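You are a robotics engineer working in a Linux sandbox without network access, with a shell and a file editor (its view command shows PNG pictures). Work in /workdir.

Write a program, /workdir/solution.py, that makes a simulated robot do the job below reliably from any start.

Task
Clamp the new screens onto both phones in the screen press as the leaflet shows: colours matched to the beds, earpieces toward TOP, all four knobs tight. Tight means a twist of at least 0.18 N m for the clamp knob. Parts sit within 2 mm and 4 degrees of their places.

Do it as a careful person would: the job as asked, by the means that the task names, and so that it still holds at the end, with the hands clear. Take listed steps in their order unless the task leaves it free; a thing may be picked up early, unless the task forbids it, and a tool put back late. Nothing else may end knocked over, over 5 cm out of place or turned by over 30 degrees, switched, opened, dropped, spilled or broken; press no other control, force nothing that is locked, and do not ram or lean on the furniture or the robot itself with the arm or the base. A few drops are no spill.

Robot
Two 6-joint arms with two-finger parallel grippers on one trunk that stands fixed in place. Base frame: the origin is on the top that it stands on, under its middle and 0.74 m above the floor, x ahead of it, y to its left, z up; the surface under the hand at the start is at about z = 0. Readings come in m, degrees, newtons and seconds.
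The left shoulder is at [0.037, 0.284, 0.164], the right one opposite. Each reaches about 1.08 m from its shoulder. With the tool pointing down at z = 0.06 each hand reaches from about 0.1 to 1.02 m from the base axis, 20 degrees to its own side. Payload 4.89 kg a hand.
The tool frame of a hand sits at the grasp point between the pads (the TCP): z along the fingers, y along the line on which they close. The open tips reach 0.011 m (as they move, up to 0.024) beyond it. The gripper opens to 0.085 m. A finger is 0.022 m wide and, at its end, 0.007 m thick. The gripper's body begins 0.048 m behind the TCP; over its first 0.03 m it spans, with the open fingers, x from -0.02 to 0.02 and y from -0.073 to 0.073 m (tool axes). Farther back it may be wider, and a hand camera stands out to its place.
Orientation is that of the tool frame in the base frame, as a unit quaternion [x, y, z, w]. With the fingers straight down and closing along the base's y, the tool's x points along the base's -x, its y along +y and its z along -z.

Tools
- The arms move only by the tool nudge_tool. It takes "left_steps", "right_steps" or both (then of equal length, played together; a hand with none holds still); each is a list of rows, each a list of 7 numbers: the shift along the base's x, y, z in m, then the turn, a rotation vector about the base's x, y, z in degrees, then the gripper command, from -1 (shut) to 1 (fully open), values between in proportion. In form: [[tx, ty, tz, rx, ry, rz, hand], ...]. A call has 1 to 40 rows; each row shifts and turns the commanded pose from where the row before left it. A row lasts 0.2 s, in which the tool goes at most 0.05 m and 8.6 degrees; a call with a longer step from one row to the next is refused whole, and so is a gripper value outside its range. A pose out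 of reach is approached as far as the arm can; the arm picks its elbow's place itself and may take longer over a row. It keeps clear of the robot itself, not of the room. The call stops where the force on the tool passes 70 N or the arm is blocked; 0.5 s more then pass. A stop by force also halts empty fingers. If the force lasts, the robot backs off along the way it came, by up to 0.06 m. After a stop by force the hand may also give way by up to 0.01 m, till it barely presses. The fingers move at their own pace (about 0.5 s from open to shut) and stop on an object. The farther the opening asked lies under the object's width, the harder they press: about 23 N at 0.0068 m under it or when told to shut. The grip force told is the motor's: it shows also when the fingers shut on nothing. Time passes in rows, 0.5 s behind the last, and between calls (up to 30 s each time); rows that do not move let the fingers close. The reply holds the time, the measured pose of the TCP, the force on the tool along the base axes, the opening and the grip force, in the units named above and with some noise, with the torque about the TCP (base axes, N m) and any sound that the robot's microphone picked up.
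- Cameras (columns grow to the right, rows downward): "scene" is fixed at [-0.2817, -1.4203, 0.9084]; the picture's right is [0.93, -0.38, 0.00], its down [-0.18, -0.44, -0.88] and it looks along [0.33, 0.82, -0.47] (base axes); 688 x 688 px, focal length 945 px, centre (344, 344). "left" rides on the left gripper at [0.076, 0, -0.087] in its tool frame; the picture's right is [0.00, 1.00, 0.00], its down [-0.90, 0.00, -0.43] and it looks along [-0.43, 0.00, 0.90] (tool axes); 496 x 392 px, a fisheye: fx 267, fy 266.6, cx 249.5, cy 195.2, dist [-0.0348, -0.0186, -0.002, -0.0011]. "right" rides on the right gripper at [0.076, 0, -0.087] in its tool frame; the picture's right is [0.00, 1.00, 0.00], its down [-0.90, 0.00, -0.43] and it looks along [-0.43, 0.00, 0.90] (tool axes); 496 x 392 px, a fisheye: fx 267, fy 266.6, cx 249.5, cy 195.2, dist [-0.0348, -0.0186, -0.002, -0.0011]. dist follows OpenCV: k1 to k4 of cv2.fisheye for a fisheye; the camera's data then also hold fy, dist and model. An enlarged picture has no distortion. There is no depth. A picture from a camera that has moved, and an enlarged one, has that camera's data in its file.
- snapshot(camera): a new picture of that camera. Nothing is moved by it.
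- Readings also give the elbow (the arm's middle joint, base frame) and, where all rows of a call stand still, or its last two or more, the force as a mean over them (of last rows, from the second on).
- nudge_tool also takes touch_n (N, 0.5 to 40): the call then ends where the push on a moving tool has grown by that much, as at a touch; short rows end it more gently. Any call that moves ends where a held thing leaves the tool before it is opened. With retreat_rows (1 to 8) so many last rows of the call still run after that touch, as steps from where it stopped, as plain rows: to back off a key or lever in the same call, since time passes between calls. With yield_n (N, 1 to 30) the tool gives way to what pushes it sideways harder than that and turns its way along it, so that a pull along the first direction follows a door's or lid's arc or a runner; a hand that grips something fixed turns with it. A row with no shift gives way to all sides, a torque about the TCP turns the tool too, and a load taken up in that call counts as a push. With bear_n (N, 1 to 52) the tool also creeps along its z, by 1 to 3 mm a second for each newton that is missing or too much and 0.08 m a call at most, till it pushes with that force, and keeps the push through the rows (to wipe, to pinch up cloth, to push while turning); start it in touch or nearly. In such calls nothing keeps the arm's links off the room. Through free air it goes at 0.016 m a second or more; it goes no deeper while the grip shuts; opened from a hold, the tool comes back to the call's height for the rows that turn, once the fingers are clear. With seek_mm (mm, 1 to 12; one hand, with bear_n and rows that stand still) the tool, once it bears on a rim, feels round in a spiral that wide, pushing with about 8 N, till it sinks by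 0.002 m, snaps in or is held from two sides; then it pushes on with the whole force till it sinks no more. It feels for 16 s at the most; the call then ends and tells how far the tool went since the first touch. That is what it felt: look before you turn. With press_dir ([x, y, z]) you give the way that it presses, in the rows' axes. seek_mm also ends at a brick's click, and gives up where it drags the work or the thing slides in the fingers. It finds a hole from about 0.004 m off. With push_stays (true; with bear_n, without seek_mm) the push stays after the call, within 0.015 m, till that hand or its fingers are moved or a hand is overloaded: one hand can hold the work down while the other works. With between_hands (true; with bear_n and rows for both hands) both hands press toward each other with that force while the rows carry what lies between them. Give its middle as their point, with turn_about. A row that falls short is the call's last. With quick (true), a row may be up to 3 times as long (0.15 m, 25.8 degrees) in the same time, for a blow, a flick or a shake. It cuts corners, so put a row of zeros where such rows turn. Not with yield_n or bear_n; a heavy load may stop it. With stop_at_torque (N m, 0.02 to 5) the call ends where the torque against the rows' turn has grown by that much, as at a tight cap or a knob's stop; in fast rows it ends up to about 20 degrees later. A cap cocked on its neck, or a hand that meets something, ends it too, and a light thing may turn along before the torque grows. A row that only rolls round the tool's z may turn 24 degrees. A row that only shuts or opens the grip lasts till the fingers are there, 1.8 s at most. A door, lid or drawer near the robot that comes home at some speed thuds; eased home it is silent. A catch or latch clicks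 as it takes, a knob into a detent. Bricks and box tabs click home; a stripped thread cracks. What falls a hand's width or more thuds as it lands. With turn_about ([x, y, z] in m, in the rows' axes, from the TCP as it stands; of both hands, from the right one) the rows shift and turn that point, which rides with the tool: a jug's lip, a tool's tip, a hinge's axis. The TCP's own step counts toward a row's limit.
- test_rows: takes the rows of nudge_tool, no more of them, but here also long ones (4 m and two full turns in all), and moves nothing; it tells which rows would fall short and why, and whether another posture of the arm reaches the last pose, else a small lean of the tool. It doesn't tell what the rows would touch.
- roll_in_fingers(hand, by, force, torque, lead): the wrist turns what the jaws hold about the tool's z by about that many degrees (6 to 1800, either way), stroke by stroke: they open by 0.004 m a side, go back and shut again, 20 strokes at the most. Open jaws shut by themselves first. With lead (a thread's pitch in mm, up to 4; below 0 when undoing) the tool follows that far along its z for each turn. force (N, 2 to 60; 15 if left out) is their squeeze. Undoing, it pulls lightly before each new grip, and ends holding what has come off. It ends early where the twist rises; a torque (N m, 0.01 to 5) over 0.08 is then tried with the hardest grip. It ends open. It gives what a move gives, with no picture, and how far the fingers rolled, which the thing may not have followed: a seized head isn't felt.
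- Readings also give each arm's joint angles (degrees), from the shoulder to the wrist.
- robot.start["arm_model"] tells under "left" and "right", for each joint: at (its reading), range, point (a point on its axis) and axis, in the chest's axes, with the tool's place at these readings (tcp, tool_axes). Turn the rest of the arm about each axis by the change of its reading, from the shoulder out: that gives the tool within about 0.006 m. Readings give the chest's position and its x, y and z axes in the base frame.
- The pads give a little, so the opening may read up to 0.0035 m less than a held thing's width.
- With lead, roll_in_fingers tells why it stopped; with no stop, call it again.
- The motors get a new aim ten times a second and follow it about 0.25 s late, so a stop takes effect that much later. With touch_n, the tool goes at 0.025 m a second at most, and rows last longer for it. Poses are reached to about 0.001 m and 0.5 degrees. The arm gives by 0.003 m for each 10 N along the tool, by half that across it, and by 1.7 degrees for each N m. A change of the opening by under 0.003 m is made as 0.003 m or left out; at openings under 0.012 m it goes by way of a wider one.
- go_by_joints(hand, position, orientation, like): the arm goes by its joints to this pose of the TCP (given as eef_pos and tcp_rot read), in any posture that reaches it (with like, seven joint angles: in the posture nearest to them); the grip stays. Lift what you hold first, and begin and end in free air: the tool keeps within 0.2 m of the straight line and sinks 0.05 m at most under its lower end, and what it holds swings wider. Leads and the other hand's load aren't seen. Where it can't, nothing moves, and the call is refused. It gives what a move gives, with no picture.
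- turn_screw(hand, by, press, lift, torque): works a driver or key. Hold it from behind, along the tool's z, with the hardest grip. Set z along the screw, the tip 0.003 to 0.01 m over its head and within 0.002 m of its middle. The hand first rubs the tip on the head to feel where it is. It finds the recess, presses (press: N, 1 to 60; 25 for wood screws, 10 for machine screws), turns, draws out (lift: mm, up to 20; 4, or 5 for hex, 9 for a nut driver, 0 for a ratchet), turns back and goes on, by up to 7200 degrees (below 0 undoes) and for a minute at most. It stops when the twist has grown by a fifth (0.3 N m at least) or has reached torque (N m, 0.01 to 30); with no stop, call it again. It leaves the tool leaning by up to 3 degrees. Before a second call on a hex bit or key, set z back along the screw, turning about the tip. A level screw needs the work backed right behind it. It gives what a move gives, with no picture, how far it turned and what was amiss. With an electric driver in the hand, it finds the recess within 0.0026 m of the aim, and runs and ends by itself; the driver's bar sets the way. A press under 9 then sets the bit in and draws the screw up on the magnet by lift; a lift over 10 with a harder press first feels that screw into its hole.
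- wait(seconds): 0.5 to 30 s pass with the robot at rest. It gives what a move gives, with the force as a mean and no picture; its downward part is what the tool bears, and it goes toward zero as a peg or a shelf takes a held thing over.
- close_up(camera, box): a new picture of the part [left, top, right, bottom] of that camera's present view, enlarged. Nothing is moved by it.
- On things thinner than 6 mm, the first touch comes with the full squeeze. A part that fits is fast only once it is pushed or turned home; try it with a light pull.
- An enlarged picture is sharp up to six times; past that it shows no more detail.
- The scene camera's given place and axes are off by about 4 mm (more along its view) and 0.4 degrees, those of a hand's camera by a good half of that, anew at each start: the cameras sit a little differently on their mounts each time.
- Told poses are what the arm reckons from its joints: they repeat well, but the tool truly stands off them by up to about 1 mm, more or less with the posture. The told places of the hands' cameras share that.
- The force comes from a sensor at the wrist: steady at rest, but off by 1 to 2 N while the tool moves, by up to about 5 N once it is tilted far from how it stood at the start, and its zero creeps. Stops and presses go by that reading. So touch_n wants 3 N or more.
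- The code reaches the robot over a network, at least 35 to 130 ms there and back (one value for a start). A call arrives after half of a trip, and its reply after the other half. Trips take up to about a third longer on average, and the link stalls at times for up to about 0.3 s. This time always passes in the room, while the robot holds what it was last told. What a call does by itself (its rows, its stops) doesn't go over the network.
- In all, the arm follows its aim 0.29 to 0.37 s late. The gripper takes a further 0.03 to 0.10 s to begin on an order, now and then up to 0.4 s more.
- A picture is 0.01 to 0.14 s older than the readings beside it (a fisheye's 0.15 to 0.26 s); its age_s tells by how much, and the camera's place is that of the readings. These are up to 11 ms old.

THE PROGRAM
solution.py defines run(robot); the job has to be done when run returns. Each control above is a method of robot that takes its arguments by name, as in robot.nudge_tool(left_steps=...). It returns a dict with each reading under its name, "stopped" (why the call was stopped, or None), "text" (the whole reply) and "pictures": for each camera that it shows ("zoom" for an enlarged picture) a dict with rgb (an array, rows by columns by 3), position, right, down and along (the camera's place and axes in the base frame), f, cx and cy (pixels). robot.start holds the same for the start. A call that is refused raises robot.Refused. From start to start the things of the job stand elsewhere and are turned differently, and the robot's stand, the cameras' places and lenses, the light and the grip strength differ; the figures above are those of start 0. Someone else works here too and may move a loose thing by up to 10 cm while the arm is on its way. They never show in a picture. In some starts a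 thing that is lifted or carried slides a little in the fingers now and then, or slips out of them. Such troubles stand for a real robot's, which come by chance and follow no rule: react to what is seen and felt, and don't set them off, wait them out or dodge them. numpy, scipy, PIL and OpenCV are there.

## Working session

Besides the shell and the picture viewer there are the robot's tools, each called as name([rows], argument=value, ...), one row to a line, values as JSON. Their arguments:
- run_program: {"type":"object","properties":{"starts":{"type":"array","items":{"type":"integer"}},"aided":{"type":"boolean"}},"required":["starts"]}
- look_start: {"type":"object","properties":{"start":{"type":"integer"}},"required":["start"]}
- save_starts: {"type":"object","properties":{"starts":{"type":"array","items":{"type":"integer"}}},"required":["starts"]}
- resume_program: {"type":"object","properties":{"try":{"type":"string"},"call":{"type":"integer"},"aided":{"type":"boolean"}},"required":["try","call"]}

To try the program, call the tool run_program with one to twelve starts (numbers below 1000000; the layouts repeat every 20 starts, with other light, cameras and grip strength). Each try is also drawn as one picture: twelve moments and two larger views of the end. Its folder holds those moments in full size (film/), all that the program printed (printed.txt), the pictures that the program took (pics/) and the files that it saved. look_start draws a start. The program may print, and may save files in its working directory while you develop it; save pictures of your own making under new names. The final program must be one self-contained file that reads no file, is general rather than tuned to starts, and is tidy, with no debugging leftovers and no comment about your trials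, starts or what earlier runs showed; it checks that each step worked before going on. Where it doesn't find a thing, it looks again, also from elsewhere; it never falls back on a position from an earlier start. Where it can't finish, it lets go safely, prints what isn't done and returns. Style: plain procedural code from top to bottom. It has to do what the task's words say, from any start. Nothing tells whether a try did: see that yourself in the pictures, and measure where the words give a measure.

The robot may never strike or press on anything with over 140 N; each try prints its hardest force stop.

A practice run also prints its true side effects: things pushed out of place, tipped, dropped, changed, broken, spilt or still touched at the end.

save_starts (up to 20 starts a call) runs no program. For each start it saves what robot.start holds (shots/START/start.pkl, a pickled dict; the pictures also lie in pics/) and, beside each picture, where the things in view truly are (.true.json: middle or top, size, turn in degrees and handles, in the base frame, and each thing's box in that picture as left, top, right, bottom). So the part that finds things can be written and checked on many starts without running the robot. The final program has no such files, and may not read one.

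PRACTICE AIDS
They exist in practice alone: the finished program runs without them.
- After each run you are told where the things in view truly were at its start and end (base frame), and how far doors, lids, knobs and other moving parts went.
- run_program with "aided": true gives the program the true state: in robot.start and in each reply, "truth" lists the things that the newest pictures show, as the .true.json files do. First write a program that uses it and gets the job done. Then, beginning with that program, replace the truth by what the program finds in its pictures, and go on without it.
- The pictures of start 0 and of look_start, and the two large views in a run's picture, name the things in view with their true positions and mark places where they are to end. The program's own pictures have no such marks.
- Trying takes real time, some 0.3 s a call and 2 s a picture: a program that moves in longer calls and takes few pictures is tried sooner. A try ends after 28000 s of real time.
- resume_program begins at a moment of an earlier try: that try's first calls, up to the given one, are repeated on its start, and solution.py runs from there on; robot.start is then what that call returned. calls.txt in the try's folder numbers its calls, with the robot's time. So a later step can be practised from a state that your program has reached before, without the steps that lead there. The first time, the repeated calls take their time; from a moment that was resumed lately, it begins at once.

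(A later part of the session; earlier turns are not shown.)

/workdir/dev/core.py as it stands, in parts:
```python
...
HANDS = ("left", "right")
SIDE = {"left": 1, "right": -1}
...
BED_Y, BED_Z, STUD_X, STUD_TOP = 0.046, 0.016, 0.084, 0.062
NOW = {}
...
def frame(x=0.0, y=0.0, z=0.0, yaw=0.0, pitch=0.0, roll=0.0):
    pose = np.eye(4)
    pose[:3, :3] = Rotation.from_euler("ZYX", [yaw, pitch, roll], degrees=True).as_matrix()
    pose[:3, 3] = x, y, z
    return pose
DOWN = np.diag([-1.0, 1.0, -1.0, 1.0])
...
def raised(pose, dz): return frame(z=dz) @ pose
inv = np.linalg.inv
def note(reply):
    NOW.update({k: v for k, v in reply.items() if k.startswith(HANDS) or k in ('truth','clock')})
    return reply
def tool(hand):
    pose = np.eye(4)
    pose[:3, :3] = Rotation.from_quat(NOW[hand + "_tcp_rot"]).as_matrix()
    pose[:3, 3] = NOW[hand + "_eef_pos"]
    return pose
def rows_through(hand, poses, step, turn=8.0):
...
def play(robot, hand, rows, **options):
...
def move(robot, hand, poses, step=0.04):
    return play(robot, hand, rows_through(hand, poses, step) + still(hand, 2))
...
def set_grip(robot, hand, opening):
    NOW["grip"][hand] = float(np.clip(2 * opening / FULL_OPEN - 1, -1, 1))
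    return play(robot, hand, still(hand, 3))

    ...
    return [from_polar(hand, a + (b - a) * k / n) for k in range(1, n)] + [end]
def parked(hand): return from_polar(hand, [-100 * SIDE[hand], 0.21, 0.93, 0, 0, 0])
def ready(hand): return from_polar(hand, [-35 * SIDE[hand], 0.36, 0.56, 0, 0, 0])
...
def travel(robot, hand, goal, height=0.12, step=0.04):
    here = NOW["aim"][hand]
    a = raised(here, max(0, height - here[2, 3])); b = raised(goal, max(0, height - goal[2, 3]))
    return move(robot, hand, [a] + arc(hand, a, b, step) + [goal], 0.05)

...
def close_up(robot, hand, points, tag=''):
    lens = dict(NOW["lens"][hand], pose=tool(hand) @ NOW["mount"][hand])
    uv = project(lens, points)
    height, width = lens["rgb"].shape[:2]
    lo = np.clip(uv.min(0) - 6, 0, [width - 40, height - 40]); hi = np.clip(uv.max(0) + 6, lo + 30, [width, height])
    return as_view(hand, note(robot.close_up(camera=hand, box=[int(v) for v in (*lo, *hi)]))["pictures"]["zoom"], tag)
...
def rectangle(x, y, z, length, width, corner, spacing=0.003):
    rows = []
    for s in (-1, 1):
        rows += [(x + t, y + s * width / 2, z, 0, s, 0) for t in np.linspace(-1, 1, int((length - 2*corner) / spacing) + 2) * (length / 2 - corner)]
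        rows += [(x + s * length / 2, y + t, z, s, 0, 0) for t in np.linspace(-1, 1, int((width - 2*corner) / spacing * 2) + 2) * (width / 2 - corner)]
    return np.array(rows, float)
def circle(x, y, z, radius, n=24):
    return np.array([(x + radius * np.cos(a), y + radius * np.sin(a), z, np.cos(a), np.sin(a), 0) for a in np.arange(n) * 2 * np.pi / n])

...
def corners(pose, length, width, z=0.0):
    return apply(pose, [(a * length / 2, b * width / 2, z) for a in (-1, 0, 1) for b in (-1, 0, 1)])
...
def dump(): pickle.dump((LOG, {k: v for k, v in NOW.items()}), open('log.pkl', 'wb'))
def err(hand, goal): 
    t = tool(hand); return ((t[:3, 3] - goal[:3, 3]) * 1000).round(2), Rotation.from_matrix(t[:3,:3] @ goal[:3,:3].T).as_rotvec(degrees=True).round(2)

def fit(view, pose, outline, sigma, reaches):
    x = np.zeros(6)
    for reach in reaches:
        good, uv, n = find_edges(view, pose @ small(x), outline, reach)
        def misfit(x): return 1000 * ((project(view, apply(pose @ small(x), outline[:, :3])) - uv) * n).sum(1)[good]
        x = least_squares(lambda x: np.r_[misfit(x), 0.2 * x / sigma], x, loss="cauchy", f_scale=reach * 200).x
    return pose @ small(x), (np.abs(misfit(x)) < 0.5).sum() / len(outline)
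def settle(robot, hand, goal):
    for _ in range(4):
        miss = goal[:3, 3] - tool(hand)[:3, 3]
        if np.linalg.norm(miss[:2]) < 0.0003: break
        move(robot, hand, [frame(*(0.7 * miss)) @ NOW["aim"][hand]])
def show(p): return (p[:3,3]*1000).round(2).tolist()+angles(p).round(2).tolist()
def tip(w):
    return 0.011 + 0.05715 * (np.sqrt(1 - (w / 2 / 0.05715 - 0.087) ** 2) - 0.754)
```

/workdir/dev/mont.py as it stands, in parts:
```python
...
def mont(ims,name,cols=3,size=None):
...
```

```bash
cd /workdir; cat > dev/drawlay.py <<'E'
import pickle,cv2,numpy as np,sys
sys.path.insert(0,'dev'); from mont import mont
L=pickle.load(open('dev/layouts.pkl','rb'))
ims=[]
col={'white phone body':(255,255,255),'white phone screen':(200,200,255),'black phone body':(0,0,0),'black phone screen':(60,60,120),'rubber pad':(255,80,40),'pressure plate':(170,170,170),'clamp bar':(255,200,0),'clamp knob':(0,0,0),'press leaflet':(255,0,255),'ribbed screen rest':(0,120,255)}
S=330
def px(x,y): return (int((0.75-y)*S),int((0.8-x)*S))
for k in range(20):
    im=np.full((int(0.9*S),int(1.4*S),3),(70,140,90),np.uint8)
    for t in L[k]:
        a=np.radians(t['yaw']); c,s=np.cos(a),np.sin(a)
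        w,l=t['size'][:2]
        P=[px(t['centre'][0]+c*i*w/2-s*j*l/2,t['centre'][1]+s*i*w/2+c*j*l/2) for i,j in((-1,-1),(1,-1),(1,1),(-1,1))]
        if t['name'] in('press leaflet','ribbed screen rest'): cv2.polylines(im,[np.array(P)],True,col[t['name']],1)
        else: cv2.fillPoly(im,[np.array(P)],col.get(t['name'],(255,0,0)))
    for y in(-.42,.42): cv2.circle(im,px(0.06,y),int(0.095*S),(40,40,40),1)
    cv2.circle(im,px(0,0),int(0.05*S),(40,40,40),1)
    cv2.putText(im,str(k),(5,20),0,0.7,(255,255,0),2)
    ims.append(im)
mont(ims,'a',4)
E
python3 dev/drawlay.py
```

```text
(no output)
```

View /workdir/pics/a.png

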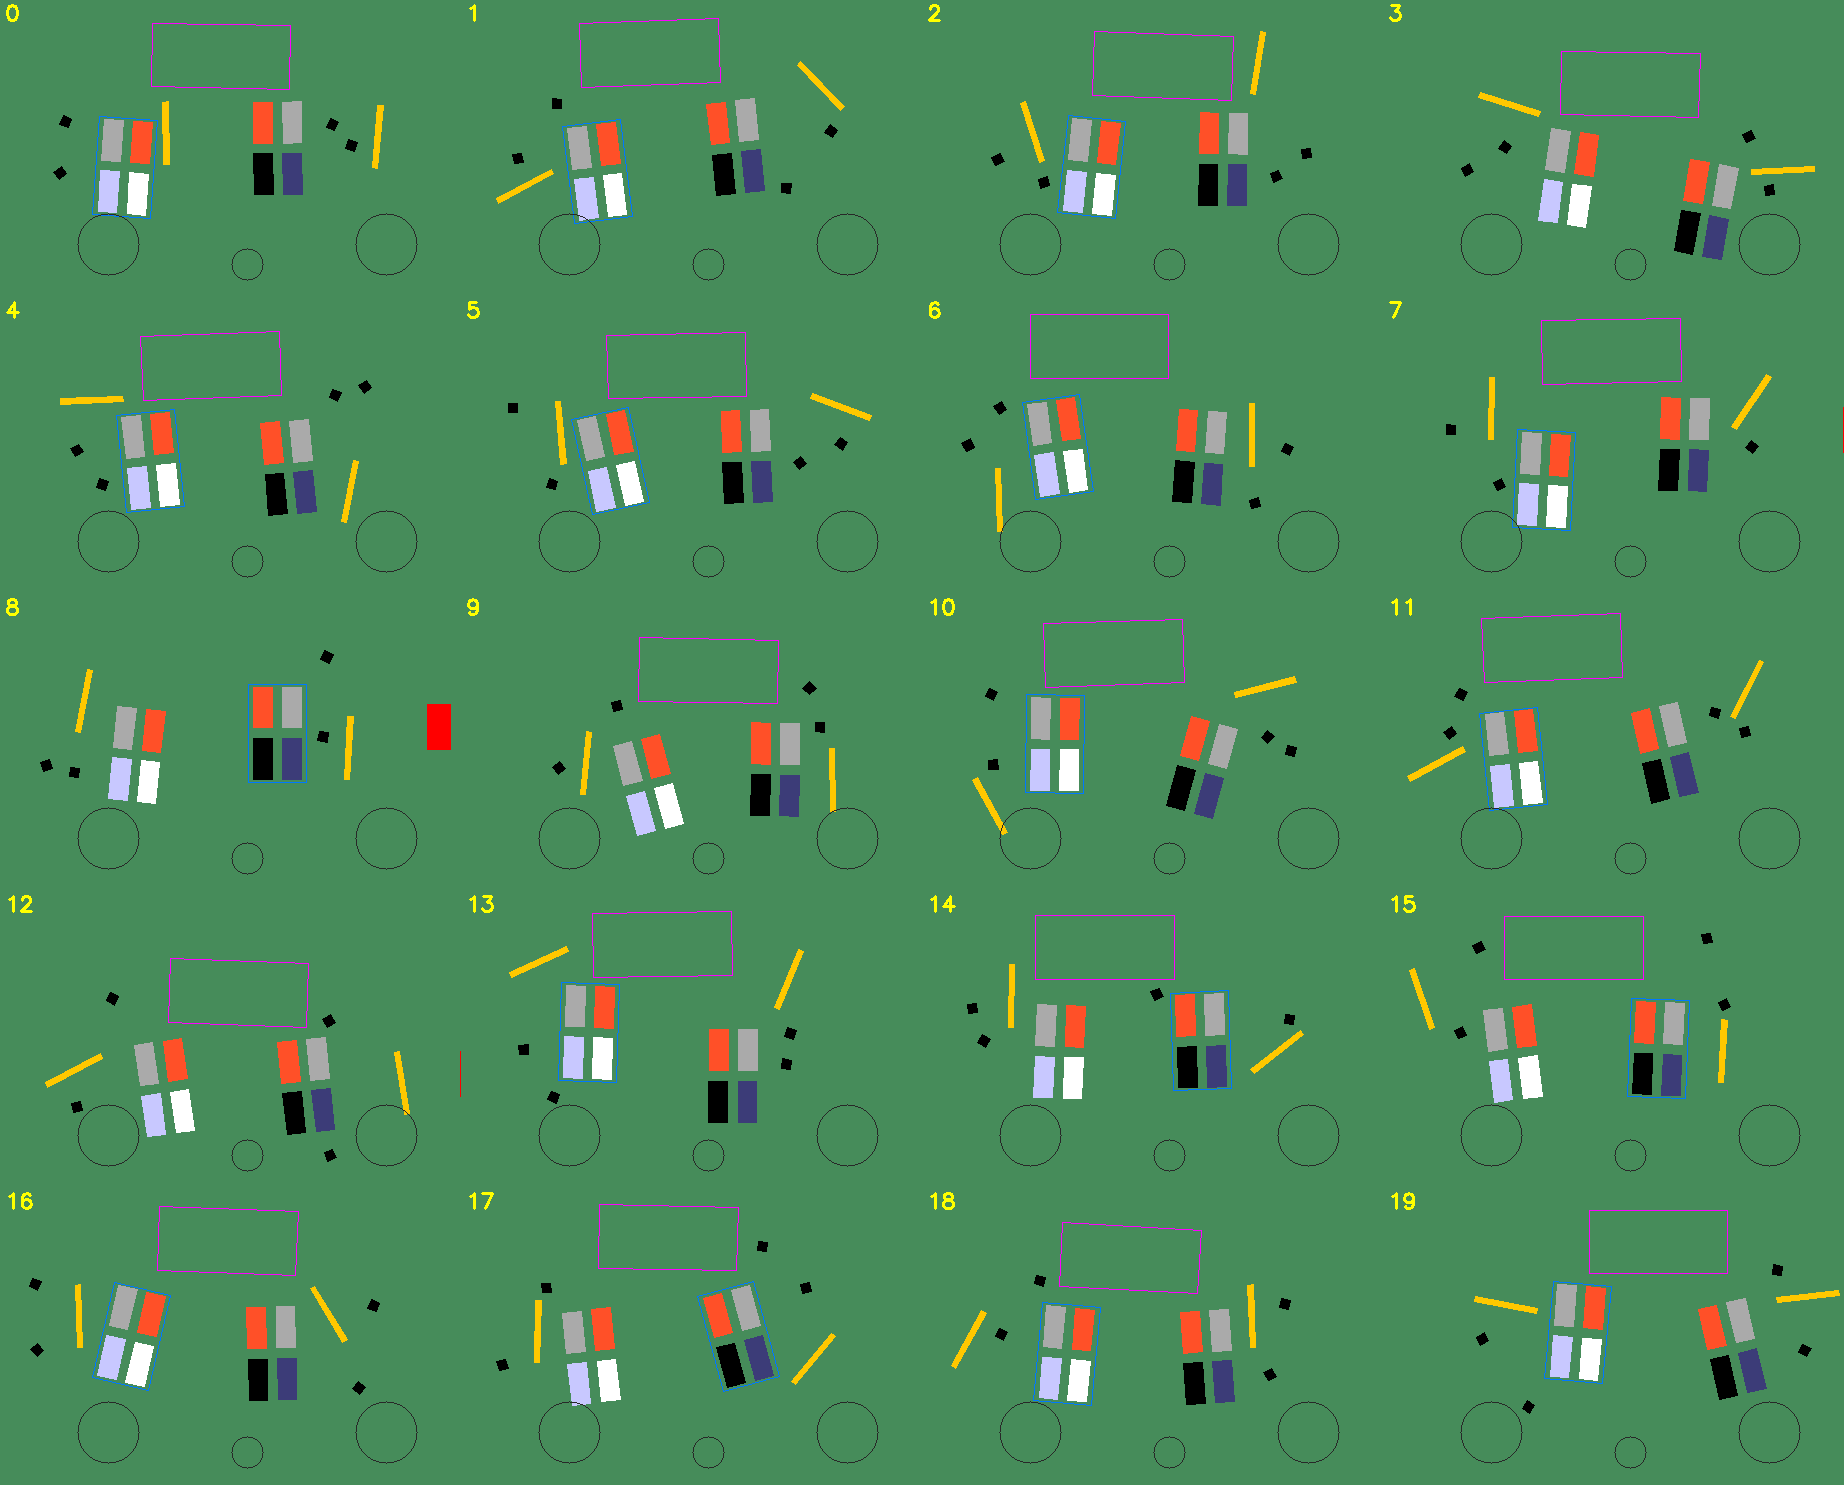

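```bash
cd /workdir; python3 -c "
import pickle,numpy as np
np.set_printoptions(precision=4,suppress=True,linewidth=200)
for k in range(20):
    s=pickle.load(open(f'shots/{k}/start.pkl','rb'))
    print(k,[np.round(s['arm_model'][h]['point'][0],3) for h in ('left','right')], s['chest position'], s['left_eef_pos'],s['right_eef_pos'])
s=pickle.load(open(f'shots/0/start.pkl','rb'))
for h in ('left','right'):
  for k,v in s['arm_model'][h].items(): print(h,k,v)
print(s.keys())
"; tail -30 runs/007_start1/calls.txt; tail -30 runs/007_start1/printed.txt; ls runs/007_start1
```

```text
0 [array([0.06, 0.42, 0.  ]), array([ 0.06, -0.42,  0.  ])] [0.0, 0.0, 0.1639] [0.5222, 0.2049, 0.3257] [0.6146, -0.2171, 0.3354]
1 [array([0.06, 0.42, 0.  ]), array([ 0.06, -0.42,  0.  ])] [-0.0, 0.0001, 0.164] [0.566, 0.2752, 0.2907] [0.6108, -0.1968, 0.3278]
2 [array([0.06, 0.42, 0.  ]), array([ 0.06, -0.42,  0.  ])] [0.0001, 0.0002, 0.1639] [0.5474, 0.1225, 0.2809] [0.6197, -0.3535, 0.3421]
3 [array([0.06, 0.42, 0.  ]), array([ 0.06, -0.42,  0.  ])] [-0.0, -0.0001, 0.164] [0.3878, -0.0192, 0.3709] [0.4406, -0.6347, 0.3577]
4 [array([0.06, 0.42, 0.  ]), array([ 0.06, -0.42,  0.  ])] [-0.0, 0.0003, 0.1638] [0.541, 0.1503, 0.334] [0.6239, -0.2724, 0.3075]
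5 [array([0.06, 0.42, 0.  ]), array([ 0.06, -0.42,  0.  ])] [0.0, 0.0002, 0.1639] [0.5515, 0.2438, 0.2976] [0.4999, -0.2544, 0.3581]
6 [array([0.06, 0.42, 0.  ]), array([ 0.06, -0.42,  0.  ])] [0.0, 0.0001, 0.1641] [0.5023, 0.2492, 0.2847] [0.539, -0.155, 0.3387]
7 [array([0.06, 0.42, 0.  ]), array([ 0.06, -0.42,  0.  ])] [-0.0001, 0.0001, 0.1638] [0.5362, 0.1651, 0.2931] [0.5861, -0.4728, 0.3058]
8 [array([0.06, 0.42, 0.  ]), array([ 0.06, -0.42,  0.  ])] [0.0, 0.0001, 0.164] [0.4378, 0.6486, 0.3712] [0.5825, -0.2609, 0.2617]
9 [array([0.06, 0.42, 0.  ]), array([ 0.06, -0.42,  0.  ])] [0.0, 0.0002, 0.164] [0.5598, 0.0335, 0.3455] [0.4314, -0.4711, 0.3275]
10 [array([0.06, 0.42, 0.  ]), array([ 0.06, -0.42,  0.  ])] [0.0, -0.0002, 0.164] [0.4986, 0.2576, 0.3394] [0.5238, -0.2003, 0.3037]
11 [array([0.06, 0.42, 0.  ]), array([ 0.06, -0.42,  0.  ])] [-0.0, -0.0, 0.1639] [0.5501, 0.3145, 0.2764] [0.5361, -0.1642, 0.3365]
12 [array([0.06, 0.42, 0.  ]), array([ 0.06, -0.42,  0.  ])] [0.0001, 0.0, 0.1639] [0.4689, 0.0712, 0.3162] [0.5188, -0.4963, 0.297]
13 [array([0.06, 0.42, 0.  ]), array([ 0.06, -0.42,  0.  ])] [-0.0001, 0.0, 0.164] [0.4991, 0.2568, 0.3383] [0.5423, -0.1437, 0.3484]
14 [array([0.06, 0.42, 0.  ]), array([ 0.06, -0.42,  0.  ])] [0.0001, 0.0, 0.1641] [0.5843, 0.2662, 0.3461] [0.559, -0.2058, 0.3215]
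15 [array([0.06, 0.42, 0.  ]), array([ 0.06, -0.42,  0.  ])] [-0.0001, 0.0, 0.1641] [0.5209, 0.3463, 0.3416] [0.5402, -0.1516, 0.2734]
16 [array([0.06, 0.42, 0.  ]), array([ 0.06, -0.42,  0.  ])] [0.0001, -0.0, 0.1639] [0.5471, 0.2643, 0.2768] [0.5241, -0.1993, 0.2774]
17 [array([0.06, 0.42, 0.  ]), array([ 0.06, -0.42,  0.  ])] [-0.0, -0.0002, 0.1641] [0.4314, 0.6625, 0.3785] [0.5601, -0.2015, 0.3637]
18 [array([0.06, 0.42, 0.  ]), array([ 0.06, -0.42,  0.  ])] [0.0, 0.0002, 0.1639] [0.501, 0.2529, 0.2815] [0.6318, -0.303, 0.333]
19 [array([0.06, 0.42, 0.  ]), array([ 0.06, -0.42,  0.  ])] [-0.0001, -0.0001, 0.164] [0.3866, -0.0364, 0.3403] [0.4935, -0.4948, 0.3034]
left at [9.66, 0.02, 0.0, 93.09, 93.13, 89.96, 9.68]
left range [[-170.0, 170.0], [-95.0, 112.0], [0.0, 0.0], [2.0, 164.0], [-66.0, 273.0], [-170.0, 170.0], [-175.0, 175.0]]
left point [[0.06, 0.42, 0.0], [0.0368, 0.284, 0.0], [0.0368, 0.284, 0.0], [0.059, 0.4131, 0.425], [0.4449, 0.3474, 0.4038], [0.4235, 0.2222, 0.4038], [0.5221, 0.2053, 0.3038]]
left axis [[0.0, 0.0, -1.0], [0.1678, 0.9858, 0.0], [0.0, 0.0, 0.0], [0.1678, 0.9858, 0.0], [-0.1678, -0.9858, 0.0], [0.9858, -0.1678, 0.0004], [-0.0002, 0.0008, 1.0]]
left slides [False, False, False, False, False, False, False]
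left tcp [0.5222, 0.2052, 0.1618]
left tool_axes [[-1.0, -0.0003, -0.0002], [-0.0003, 1.0, -0.0008], [0.0002, -0.0008, -1.0]]
right at [6.99, 11.34, 0.0, 79.11, 90.38, 90.01, 6.96]
right range [[-170.0, 170.0], [-95.0, 112.0], [0.0, 0.0], [2.0, 164.0], [-66.0, 273.0], [-170.0, 170.0], [-175.0, 175.0]]
right point [[0.06, -0.42, 0.0], [0.0432, -0.283, 0.0], [0.0432, -0.283, 0.0], [0.1421, -0.4029, 0.4167], [0.5312, -0.3552, 0.4136], [0.5157, -0.2291, 0.4136], [0.6148, -0.217, 0.3135]]
right axis [[0.0, 0.0, 1.0], [-0.1216, 0.9926, 0.0], [0.0, 0.0, 0.0], [-0.1216, 0.9926, 0.0], [0.1216, -0.9926, 0.0], [-0.9926, -0.1216, 0.0013], [-0.0013, -0.0004, -1.0]]
right slides [False, False, False, False, False, False, False]
right tcp [0.6147, -0.2171, 0.1715]
right tool_axes [[-1.0, -0.0004, 0.0013], [-0.0004, 1.0, -0.0004], [-0.0013, -0.0004, -1.0]]
dict_keys(['stopped', 'text', 'clock', 'left_eef_pos', 'left_tcp_rot', 'left_ft_force', 'left_ft_torque', 'left_grip_width', 'left_grip_force', 'left_joint angles', 'left_elbow', 'right_eef_pos', 'right_tcp_rot', 'right_ft_force', 'right_ft_torque', 'right_grip_width', 'right_grip_force', 'right_joint angles', 'right_elbow', 'chest position', 'chest axes', 'pictures', 'arm_model'])
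181 337.2 s close_up
182 341.3 s nudge_tool
183 341.5 s close_up
184 343.8 s nudge_tool
185 345.1 s nudge_tool
186 346.6 s nudge_tool
187 347.9 s nudge_tool
188 349.3 s nudge_tool
189 351.3 s nudge_tool
190 352.9 s nudge_tool
191 354.9 s nudge_tool
192 355.0 s close_up
193 359.8 s nudge_tool
194 363.2 s nudge_tool
195 364.6 s nudge_tool
196 367.5 s nudge_tool
197 367.6 s close_up
198 369.1 s nudge_tool
199 370.8 s nudge_tool
200 372.4 s nudge_tool
201 374.4 s nudge_tool
202 374.5 s close_up
203 378.3 s nudge_tool
204 378.4 s close_up
205 380.7 s nudge_tool
206 382.1 s nudge_tool
207 383.5 s nudge_tool
208 385.0 s nudge_tool
209 387.0 s nudge_tool
210 387.1 s close_up
STOPPED stopped in row 6 (right hand): the force on the tool changed by as much as was asked; the commanded pose now lies on the row's line, as far along as the tool got
down (array([ 0.  , -0.2 ,  4.02]), array([0.43, 0.18, 0.04])) [0.1, -0.2, -1.1] [0.01, -0.08, -0.01]
placed [0.19, -0.47, -3.4, -0.05, -0.0, -0.06] 0.9923076923076923
part [427.1, -31.9, 14.7, 6.78, 0.01, 0.0] 1.0
grip 0.0571 21.8 [-0.3, -0.2, 0.2]
STOPPED stopped in row 6 (right hand): the held thing left the tool; the commanded pose is now the measured one
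lift 0.0084 3.1 [0.1, -0.6, -0.7]
held [14.0, 0.0, 14.99, 180.0, 0.0, 180.0] -> [12.69, 0.37, 8.36, 178.02, -8.62, -179.65] 0.2923076923076923
held2 [12.19, 1.18, 4.07, 179.47, -12.93, 179.99] 0.4153846153846154
err (array([0.44, 1.01, 2.83]), array([ 0.34, -0.17,  0.02]))
STOPPED stopped in row 3 (right hand): the force on the tool changed by as much as was asked; the commanded pose now lies on the row's line, as far along as the tool got
down (array([-0.16,  0.11, 14.83]), array([ 0.68, -0.39,  0.06])) [0.3, 1.1, 3.0] [0.0, 0.01, -0.02]
placed [0.54, -0.58, -3.8, -0.37, -3.18, -0.66] 0.7076923076923077
part [353.6, 390.58, 16.6, 7.2, 0.01, 0.0] 1.0
grip 0.0569 21.6 [0.1, -0.2, 1.4]
lift 0.0569 21.1 [0.5, -0.5, -0.5]
held [14.0, 0.0, 12.99, 180.0, 0.0, 180.0] -> [13.62, -0.28, 12.26, -179.86, -0.16, -179.83] 0.9923076923076923
held2 [13.48, -0.15, 12.01, -179.83, -0.22, -179.88] 1.0
err (array([-0.62,  0.  , -0.13]), array([-0.11, -0.24,  0.28]))
down (array([-0.52, -0.2 , -2.93]), array([-0.11, -0.24,  0.28])) [-0.3, 0.1, 0.4] [0.04, -0.05, 0.02]
placed [-0.6, -0.85, -0.19, 0.25, -0.13, 10.11] 0.8384615384615385
part [436.94, -119.5, 16.58, 6.79, -0.02, -0.0] 1.0
grip 0.0571 22.0 [0.2, 0.0, 0.0]
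lift 0.0571 22.0 [-0.2, -0.1, -1.9]
held [14.0, 0.0, 12.99, 180.0, 0.0, 180.0] -> [15.24, 3.91, 21.99, -179.78, 11.9, -179.19] 0.5846153846153846
held2 [15.12, 2.87, 21.09, -179.73, 10.91, -179.15] 0.49230769230769234
err (array([-0.16, -0.11, -0.66]), array([-0.37,  0.69,  0.33]))
STOPPED stopped in row 4 (right hand): the force on the tool changed by as much as was asked; the commanded pose now lies on the row's line, as far along as the tool got
down (array([-0.56,  0.29,  4.34]), array([-0.38,  0.46,  0.21])) [0.5, -0.4, -1.4] [0.02, 0.06, -0.03]
placed [-0.51, 0.1, -4.71, 0.59, -0.16, 0.01] 1.0
calls.txt
film
film.png
log.pkl
pics
printed.txt
solution.py
```

```bash
cd /workdir; sed -n '/^def run/,$p' runs/007_start1/solution.py; grep -n "def parked" runs/007_start1/solution.py; head -5 runs/007_start1/calls.txt; python3 -c "
import pickle,numpy as np
np.set_printoptions(precision=4,suppress=True,linewidth=200)
L,N=pickle.load(open('runs/007_start1/log.pkl','rb'))
print(N['mount_fix'],N['press'],N['mount'])
for v in L[:3]: print({k:x for k,x in v.items() if k not in('rgb','truth')})
"
```

```text
def run(robot):
    begin(robot)
    press=frame(0.369,0.135,0)
    for h in HANDS:
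        use(robot,h)
        measure_press(robot,h,press)
    h='right'
    for w in (0.085,0.066,0.057,0.04,0.028,0.016):
        set_grip(robot,h,w)
        travel(robot,h,frame(0.35,-0.28,0.03)@DOWN,0.12 if w==0.085 else 0.0)
        r=play(robot,h,rows_through(h,[frame(0.35,-0.28,0.005)@DOWN],0.001),touch_n=3)
        print(w,NOW['right_grip_width'],'z',tool(h)[2,3],'model',tip(w),r['right_ft_force'])
        move(robot,h,[frame(0.35,-0.28,0.03)@DOWN])
    print(r['text'])
    parts=[('right',0.209,0.283,7,0,1,0.008,0),('right',0.271,-0.047,6,0,-1,0.008,0),
           ('right',0.198,0.37,7,180,1,0.003,0.008),('right',0.281,-0.135,6,0,-1,0.003,0.008),
           ('right',0.364,0.303,7,0,1,0.004,0.011),('right',0.426,-0.03,6,0,-1,0.004,0.011),
           ('left',0.352,0.391,7,0,1,0.006,0.015),('right',0.436,-0.117,6,0,-1,0.006,0.015)]
    for h,x,y,yaw,flip,side,th,below in parts:
        use(robot,h)
        part=frame(x,y,0.011+th,yaw)
        out=rectangle(0,0,0,0.124,0.057,0.009)
        hold=frame(0,0,0,flip)@frame(0.014,0,tip(0.057)-th-0.001)@DOWN
        set_grip(robot,h,0.070)
        travel(robot,h,raised(part@hold,0.07),0.11)
        v=close_up(robot,h,corners(part,0.14,0.07),'hover')
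        part,q=fit(v,part,out,[20,20,0.1,0.05,0.05,10],(0.005,0.002,0.001))
        print('part',show(part),q)
        play(robot,h,rows_through(h,[raised(part@hold,0.02)],0.03)+rows_through(h,[NOW['aim'][h]],1))
        r=play(robot,h,rows_through(h,[part@hold],0.005),touch_n=6)
        r=set_grip(robot,h,0.0)
        print('grip',r[h+'_grip_width'],r[h+'_grip_force'],r[h+'_ft_force'])
        inh=inv(tool(h))@part
        r=move(robot,h,[raised(part@hold,0.07)],0.02)
        print('lift',r[h+'_grip_width'],r[h+'_grip_force'],r[h+'_ft_force'])
        v=close_up(robot,h,corners(tool(h)@inh,0.13,0.065),'held')
        p,q=fit(v,tool(h)@inh,out,[3,1,2,0.3,2,1],(0.003,0.0015,0.001))
        print('held',show(inv(hold)),'->',show(inv(tool(h))@p),q)
        inh=inv(tool(h))@p
        goal=NOW['press'][h]@frame(0,side*BED_Y,BED_Z+below+th)
        travel(robot,h,raised(goal@inv(inh),0.05),0.1,0.025)
        v=close_up(robot,h,corners(tool(h)@inh,0.13,0.065),'held2')
        p,q=fit(v,tool(h)@inh,out,[3,1,2,0.3,2,1],(0.003,0.0015,0.001))
        print('held2',show(inv(tool(h))@p),q)
        inh=inv(tool(h))@p
        g=goal@inv(inh)
        move(robot,h,[raised(g,0.022-below)],0.01); settle(robot,h,raised(g,0.022-below))
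        print('err',err(h,raised(g,0.022-below)))
        r=play(robot,h,rows_through(h,[raised(NOW['aim'][h],-(0.022-below)-0.003)],0.002),touch_n=4)
        print('down',err(h,g),r[h+'_ft_force'],r[h+'_ft_torque'])
        set_grip(robot,h,0.066)
        move(robot,h,[raised(g,0.07)],0.02)
        v=close_up(robot,h,corners(goal,0.15,0.08),'placed')
        p,q=fit(v,goal,out,[3,3,3,1,1,2],(0.002,0.001))
        print('placed',show(inv(goal)@p),q)
    dump()
90:def parked(hand): return from_polar(hand, [-60 * SIDE[hand], 0.27, 0.94, 0, 0, 0])
1 5.3 s nudge_tool
2 10.5 s nudge_tool
3 13.9 s nudge_tool
4 16.1 s nudge_tool
5 16.3 s close_up
{'left': array([[ 1.    , -0.0012,  0.0009,  0.0007],
       [ 0.0012,  1.    , -0.0022, -0.0009],
       [-0.0009,  0.0022,  1.    ,  0.0022],
       [ 0.    ,  0.    ,  0.    ,  1.    ]]), 'right': array([[ 1.    ,  0.0078,  0.0034, -0.0014],
       [-0.0078,  1.    , -0.003 , -0.0003],
       [-0.0034,  0.0029,  1.    ,  0.0015],
       [ 0.    ,  0.    ,  0.    ,  1.    ]])} {'left': array([[ 1.    ,  0.0039,  0.    ,  0.369 ],
       [-0.0039,  1.    ,  0.    ,  0.1347],
       [ 0.    ,  0.    ,  1.    ,  0.0002],
       [ 0.    ,  0.    ,  0.    ,  1.    ]]), 'right': array([[ 1.    , -0.0075,  0.    ,  0.3689],
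       [ 0.0075,  1.    ,  0.    ,  0.133 ],
       [ 0.    ,  0.    ,  1.    , -0.0002],
       [ 0.    ,  0.    ,  0.    ,  1.    ]])} {'left': array([[ 0.0005, -0.9025, -0.4307,  0.0748],
       [ 1.    ,  0.0006, -0.0001, -0.0001],
       [ 0.0004, -0.4307,  0.9025, -0.0872],
       [ 0.    ,  0.    ,  0.    ,  1.    ]]), 'right': array([[-0.0001, -0.9026, -0.4306,  0.0749],
       [ 1.    , -0.0001, -0.0001, -0.0019],
       [ 0.    , -0.4306,  0.9026, -0.0873],
       [ 0.    ,  0.    ,  0.    ,  1.    ]])}
{'position': array([0.3006, 0.1659, 0.3461]), 'right': array([0.4066, 0.9136, 0.0032]), 'down': array([ 0.8241, -0.3682,  0.4303]), 'along': array([ 0.3944, -0.1722, -0.9027]), 'f': 733.3, 'cx': 258.0, 'cy': 446.9, 'age_s': 0.17, 'told': array([[ 0.4065,  0.8241,  0.3944,  0.3006],
       [ 0.9136, -0.3683, -0.1723,  0.1659],
       [ 0.0033,  0.4303, -0.9027,  0.3461],
       [ 0.    ,  0.    ,  0.    ,  1.    ]]), 'pose': array([[ 0.4065,  0.8241,  0.3944,  0.3006],
       [ 0.9136, -0.3683, -0.1723,  0.1659],
       [ 0.0033,  0.4303, -0.9027,  0.3461],
       [ 0.    ,  0.    ,  0.    ,  1.    ]]), 'hand': 'left', 'tool': array([[-0.9135,  0.4069,  0.0008,  0.3689],
       [ 0.4069,  0.9134,  0.0039,  0.1354],
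       [ 0.0008,  0.0039, -1.    ,  0.2591],
       [ 0.    ,  0.    ,  0.    ,  1.    ]]), 'tag': 'calib', 'clock': 16.1, 'width': 0.0852}
{'position': array([0.4452, 0.1424, 0.2263]), 'right': array([ 0.1034, -0.9946, -0.0041]), 'down': array([-0.8975, -0.0951,  0.4307]), 'along': array([-0.4287, -0.0408, -0.9026]), 'f': 585.2, 'cx': 229.4, 'cy': 336.9, 'age_s': 0.163, 'told': array([[ 0.1034, -0.8975, -0.4287,  0.4452],
       [-0.9946, -0.0951, -0.0408,  0.1424],
       [-0.0041,  0.4306, -0.9025,  0.2263],
       [ 0.    ,  0.    ,  0.    ,  1.    ]]), 'pose': array([[ 0.1034, -0.8975, -0.4287,  0.4452],
       [-0.9946, -0.0951, -0.0408,  0.1424],
       [-0.0041,  0.4306, -0.9025,  0.2263],
       [ 0.    ,  0.    ,  0.    ,  1.    ]]), 'hand': 'left', 'tool': array([[ 0.9946,  0.1038, -0.0002,  0.369 ],
       [ 0.1038, -0.9946,  0.004 ,  0.135 ],
       [ 0.0002, -0.004 , -1.    ,  0.1393],
       [ 0.    ,  0.    ,  0.    ,  1.    ]]), 'tag': 'calib', 'clock': 21.9, 'width': 0.0852}
{'position': array([0.3822, 0.2097, 0.2264]), 'right': array([ 0.9873, -0.1588, -0.0028]), 'down': array([-0.1421, -0.8912,  0.4309]), 'along': array([-0.071 , -0.425 , -0.9024]), 'f': 602.1, 'cx': 268.1, 'cy': 353.3, 'age_s': 0.17, 'told': array([[ 0.9873, -0.1421, -0.071 ,  0.3822],
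       [-0.1588, -0.8912, -0.425 ,  0.2097],
       [-0.0028,  0.4309, -0.9024,  0.2264],
       [ 0.    ,  0.    ,  0.    ,  1.    ]]), 'pose': array([[ 0.9873, -0.1421, -0.071 ,  0.3822],
       [-0.1588, -0.8912, -0.425 ,  0.2097],
       [-0.0028,  0.4309, -0.9024,  0.2264],
       [ 0.    ,  0.    ,  0.    ,  1.    ]]), 'hand': 'left', 'tool': array([[ 0.1607,  0.987 , -0.0041,  0.369 ],
       [ 0.987 , -0.1606,  0.0018,  0.1349],
       [ 0.0011, -0.0043, -1.    ,  0.1392],
       [ 0.    ,  0.    ,  0.    ,  1.    ]]), 'tag': 'calib', 'clock': 25.8, 'width': 0.0852}
```

View /workdir/runs/007_start1/film.png

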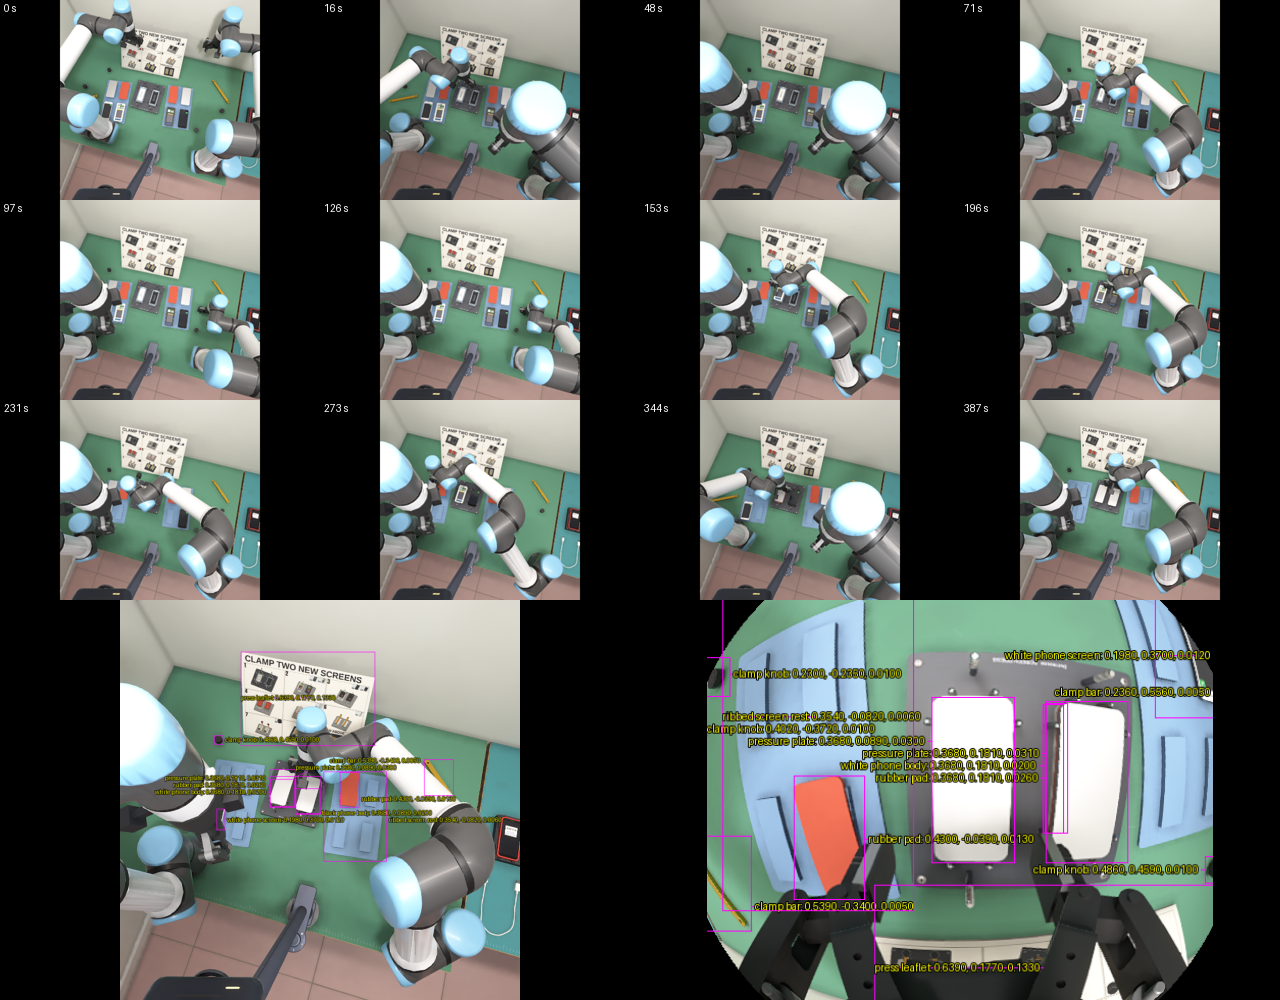

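```bash
cd /workdir; python3 -c "
import pickle,sys
sys.path.insert(0,'dev'); from mont import mont
L,N=pickle.load(open('runs/007_start1/log.pkl','rb'))
mont([v['rgb'] for v in L if v['tag']=='hover'],'a',4,440)
mont([v['rgb'] for v in L if v['tag']=='held2'],'b',4,440)
"
```

```text
(no output)
```

View /workdir/pics/a.png

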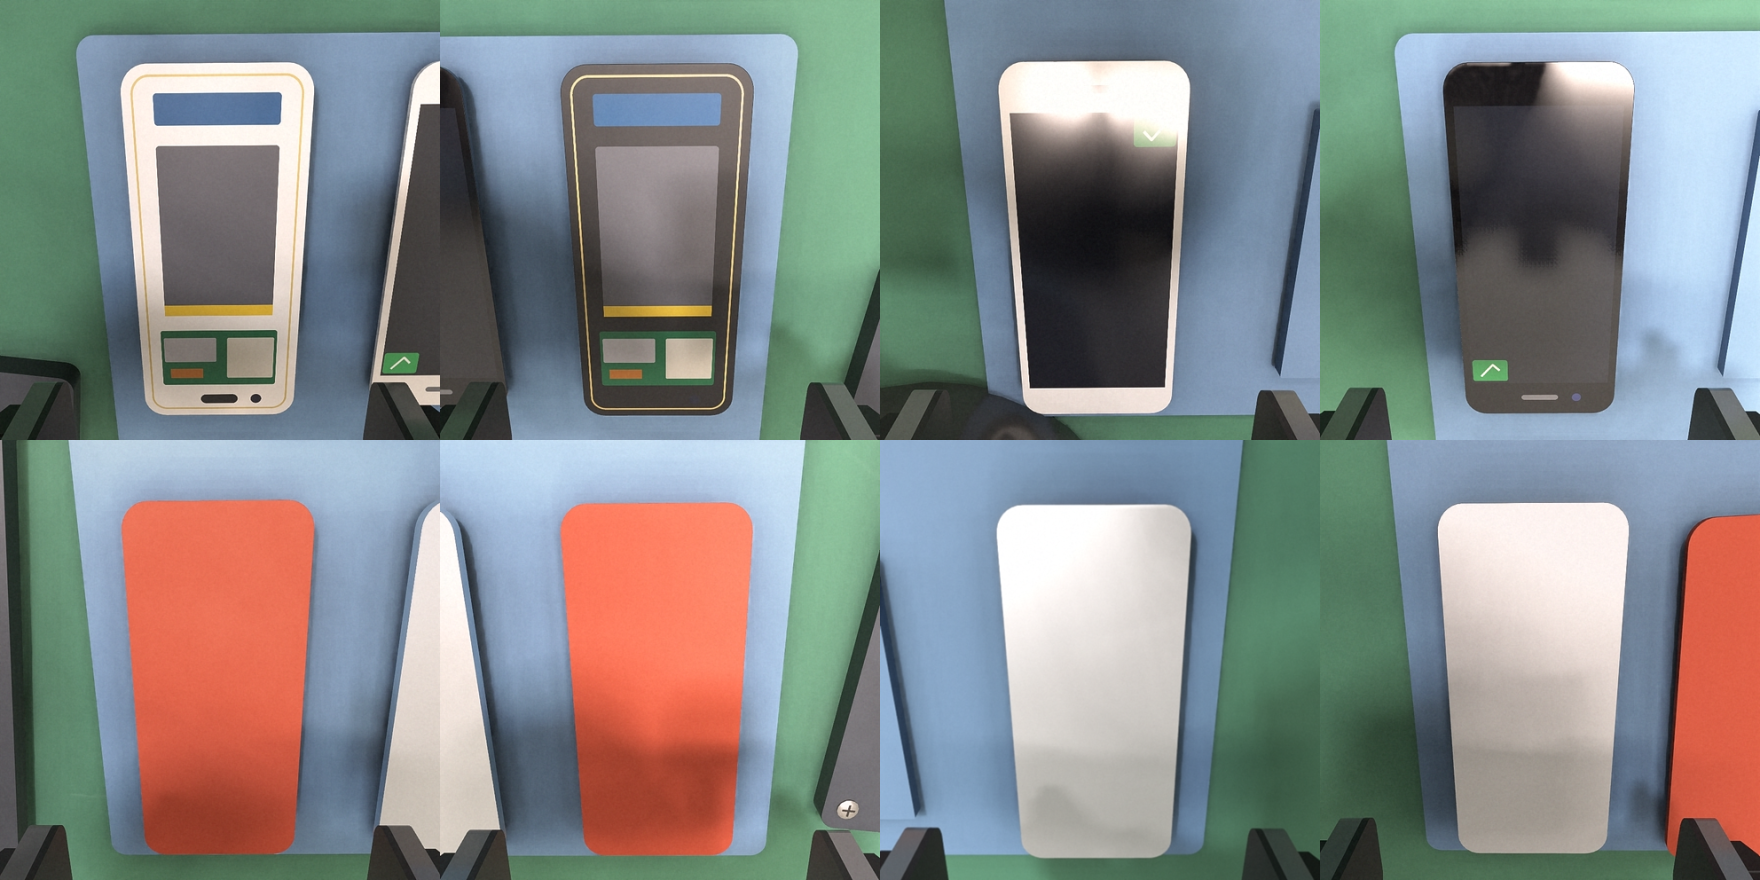

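View /workdir/pics/b.png

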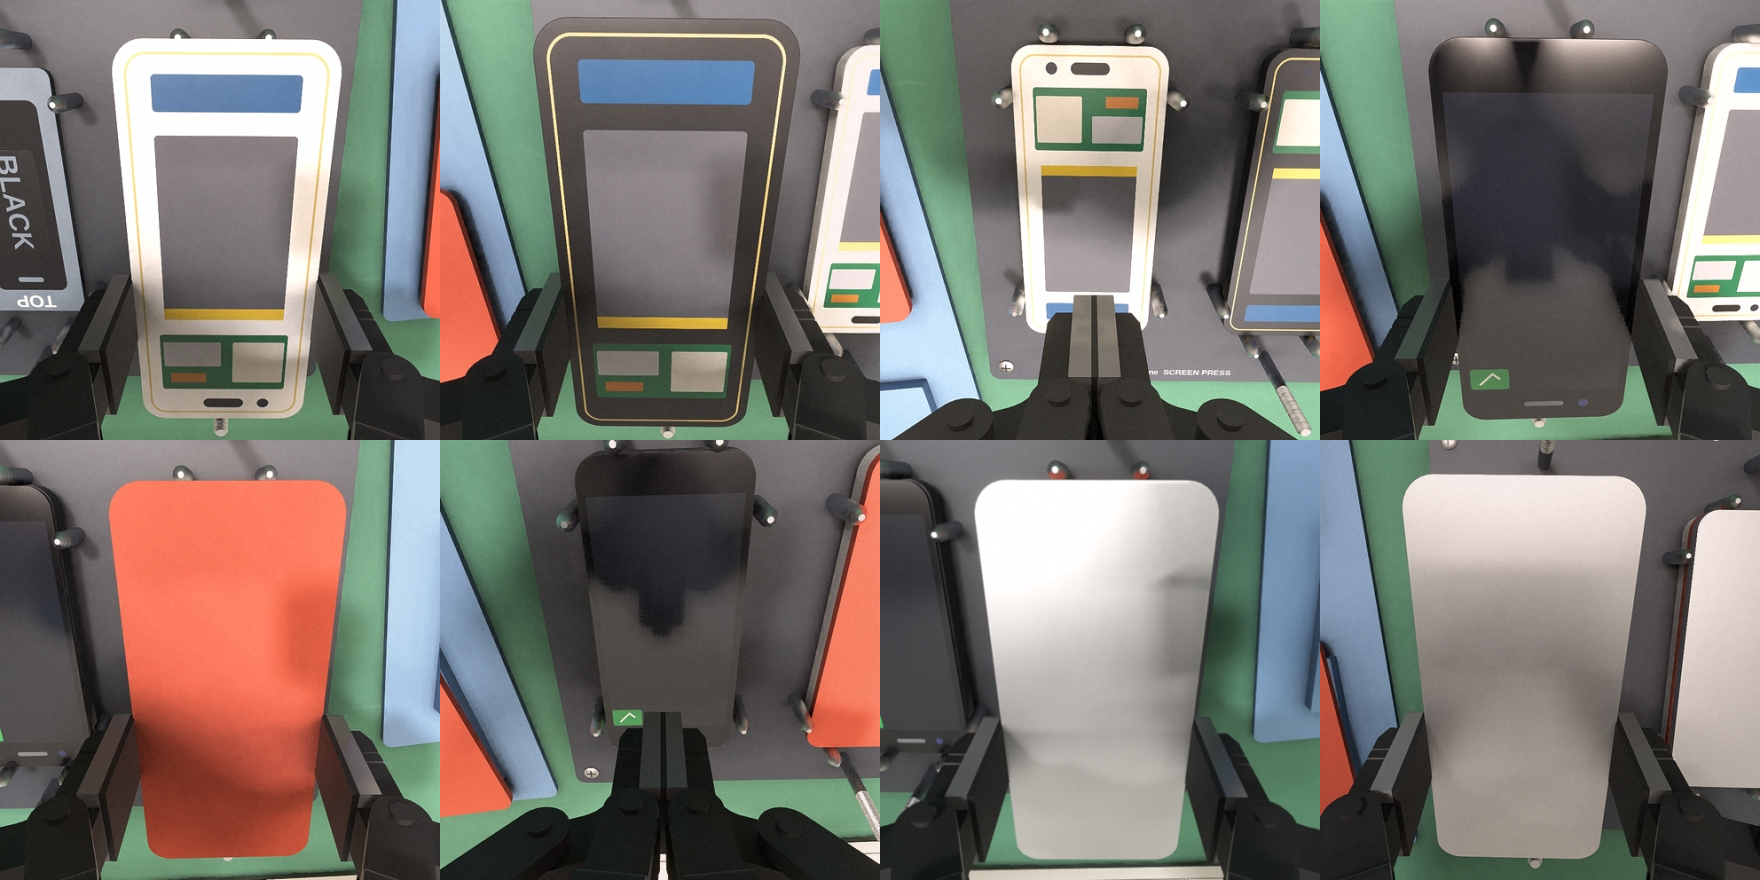

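```bash
cd /workdir; python3 - <<'E'
import re
s=open('dev/core.py').read()
s=s.replace("[-100 * SIDE[hand], 0.21, 0.93, 0, 0, 0]","[-60 * SIDE[hand], 0.27, 0.94, 0, 0, 0]")
open('dev/core.py','w').write(s)
E
cat dev/core.py > solution.py; cat >> solution.py <<'E'
def resume(robot):
    _,N=pickle.load(open('/workdir/runs/007_start1/log.pkl','rb'))
    NOW.update(N); note(robot.start)
    NOW['aim']={h:tool(h) for h in HANDS}
def run(robot):
    resume(robot)
    h='right'
    press=NOW['press'][h]
    # bar
    bar=frame(0.539,-0.34,0.010,-46+90)
    set_grip(robot,h,0.04)
    hold=frame(0,0,tip(0.016)-0.010+0.001)@DOWN
    travel(robot,h,raised(bar@hold,0.12),0.14)
    v=close_up(robot,h,corners(bar,0.21,0.04),'barhover')
    out=rectangle(0,0,0,0.19,0.016,0.003)
    bar,q=fit(v,bar,out,[20,20,0.1,0.05,0.05,10],(0.005,0.002,0.001))
    print('bar',show(bar),q)
    v=close_up(robot,h,corners(bar@frame(-0.08),0.04,0.04),'barend')
    move(robot,h,[raised(bar@hold,0.02)],0.03)
    r=play(robot,h,rows_through(h,[bar@hold],0.005),touch_n=6)
    r=set_grip(robot,h,0.0)
    print('grip',r[h+'_grip_width'],r[h+'_grip_force'],r[h+'_ft_force'])
    inh=inv(tool(h))@bar
    r=move(robot,h,[raised(bar@hold,0.08)],0.02)
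    print('lift',r[h+'_grip_width'],r[h+'_grip_force'],r[h+'_ft_force'],r[h+'_ft_torque'])
    v=close_up(robot,h,corners(tool(h)@inh,0.2,0.03),'barheld')
    goal=press@frame(0,-BED_Y,0.047-0.004)
    travel(robot,h,raised(goal@inv(inh),0.04),0.11,0.025)
    v=close_up(robot,h,corners(tool(h)@inh,0.2,0.03),'barheld2')
    v=close_up(robot,h,corners(tool(h)@inh@frame(-0.08),0.04,0.04),'barheld2end')
    g=goal@inv(inh)
    move(robot,h,[raised(g,0.032)],0.01); settle(robot,h,raised(g,0.032))
    v=close_up(robot,h,corners(tool(h)@inh@frame(-0.08),0.04,0.04),'barheld3end')
    r=play(robot,h,rows_through(h,[raised(NOW['aim'][h],-0.035)],0.002),touch_n=4)
    print('down',err(h,g),r[h+'_ft_force'],r[h+'_ft_torque'])
    v=close_up(robot,h,corners(tool(h)@inh@frame(-0.08),0.04,0.04),'bardown')
    set_grip(robot,h,0.03)
    move(robot,h,[raised(g,0.1)],0.02)
    v=close_up(robot,h,corners(goal,0.2,0.08),'placed')
    # knob
    knob=frame(0.402,-0.372,0.0205,0)
    set_grip(robot,h,0.05)
    hold=frame(0,0,tip(0.028)-0.013)@DOWN
    travel(robot,h,raised(knob@hold,0.06),0.13)
    v=close_up(robot,h,corners(knob,0.05,0.05,-0.01),'knobhover')
    travel(robot,h,frame(0.402,-0.372,0.06)@frame(-0.03,pitch=35)@DOWN,0.05)
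    v=close_up(robot,h,corners(knob,0.05,0.05,-0.01),'knobside')
    travel(robot,h,frame(0.402+0.07,-0.372,0.07)@DOWN,0.05)
    v=close_up(robot,h,corners(knob,0.05,0.05,-0.01),'knobtop')
    travel(robot,h,raised(knob@hold,0.04),0.05)
    r=play(robot,h,rows_through(h,[knob@hold],0.005),touch_n=6)
    r=set_grip(robot,h,0.0)
    print('grip',r[h+'_grip_width'],r[h+'_grip_force'],r[h+'_ft_force'])
    inh=inv(tool(h))@knob
    r=move(robot,h,[raised(knob@hold,0.08)],0.02)
    v=close_up(robot,h,corners(tool(h)@inh,0.05,0.05),'knobheld')
    goal=press@frame(-STUD_X,-BED_Y,STUD_TOP+0.0205)
    g=goal@inv(inh)
    travel(robot,h,raised(g,0.008),0.11,0.025); settle(robot,h,raised(g,0.008))
    v=close_up(robot,h,corners(tool(h)@inh,0.06,0.06,-0.015),'knobover')
    r=play(robot,h,rows_through(h,[raised(NOW['aim'][h],-0.02)],0.001),touch_n=4)
    print('down',err(h,g),r[h+'_ft_force'],r[h+'_ft_torque'])
    v=close_up(robot,h,corners(tool(h)@inh,0.06,0.06,-0.015),'knobon')
    dump()
E
```

```text
(no output)
```

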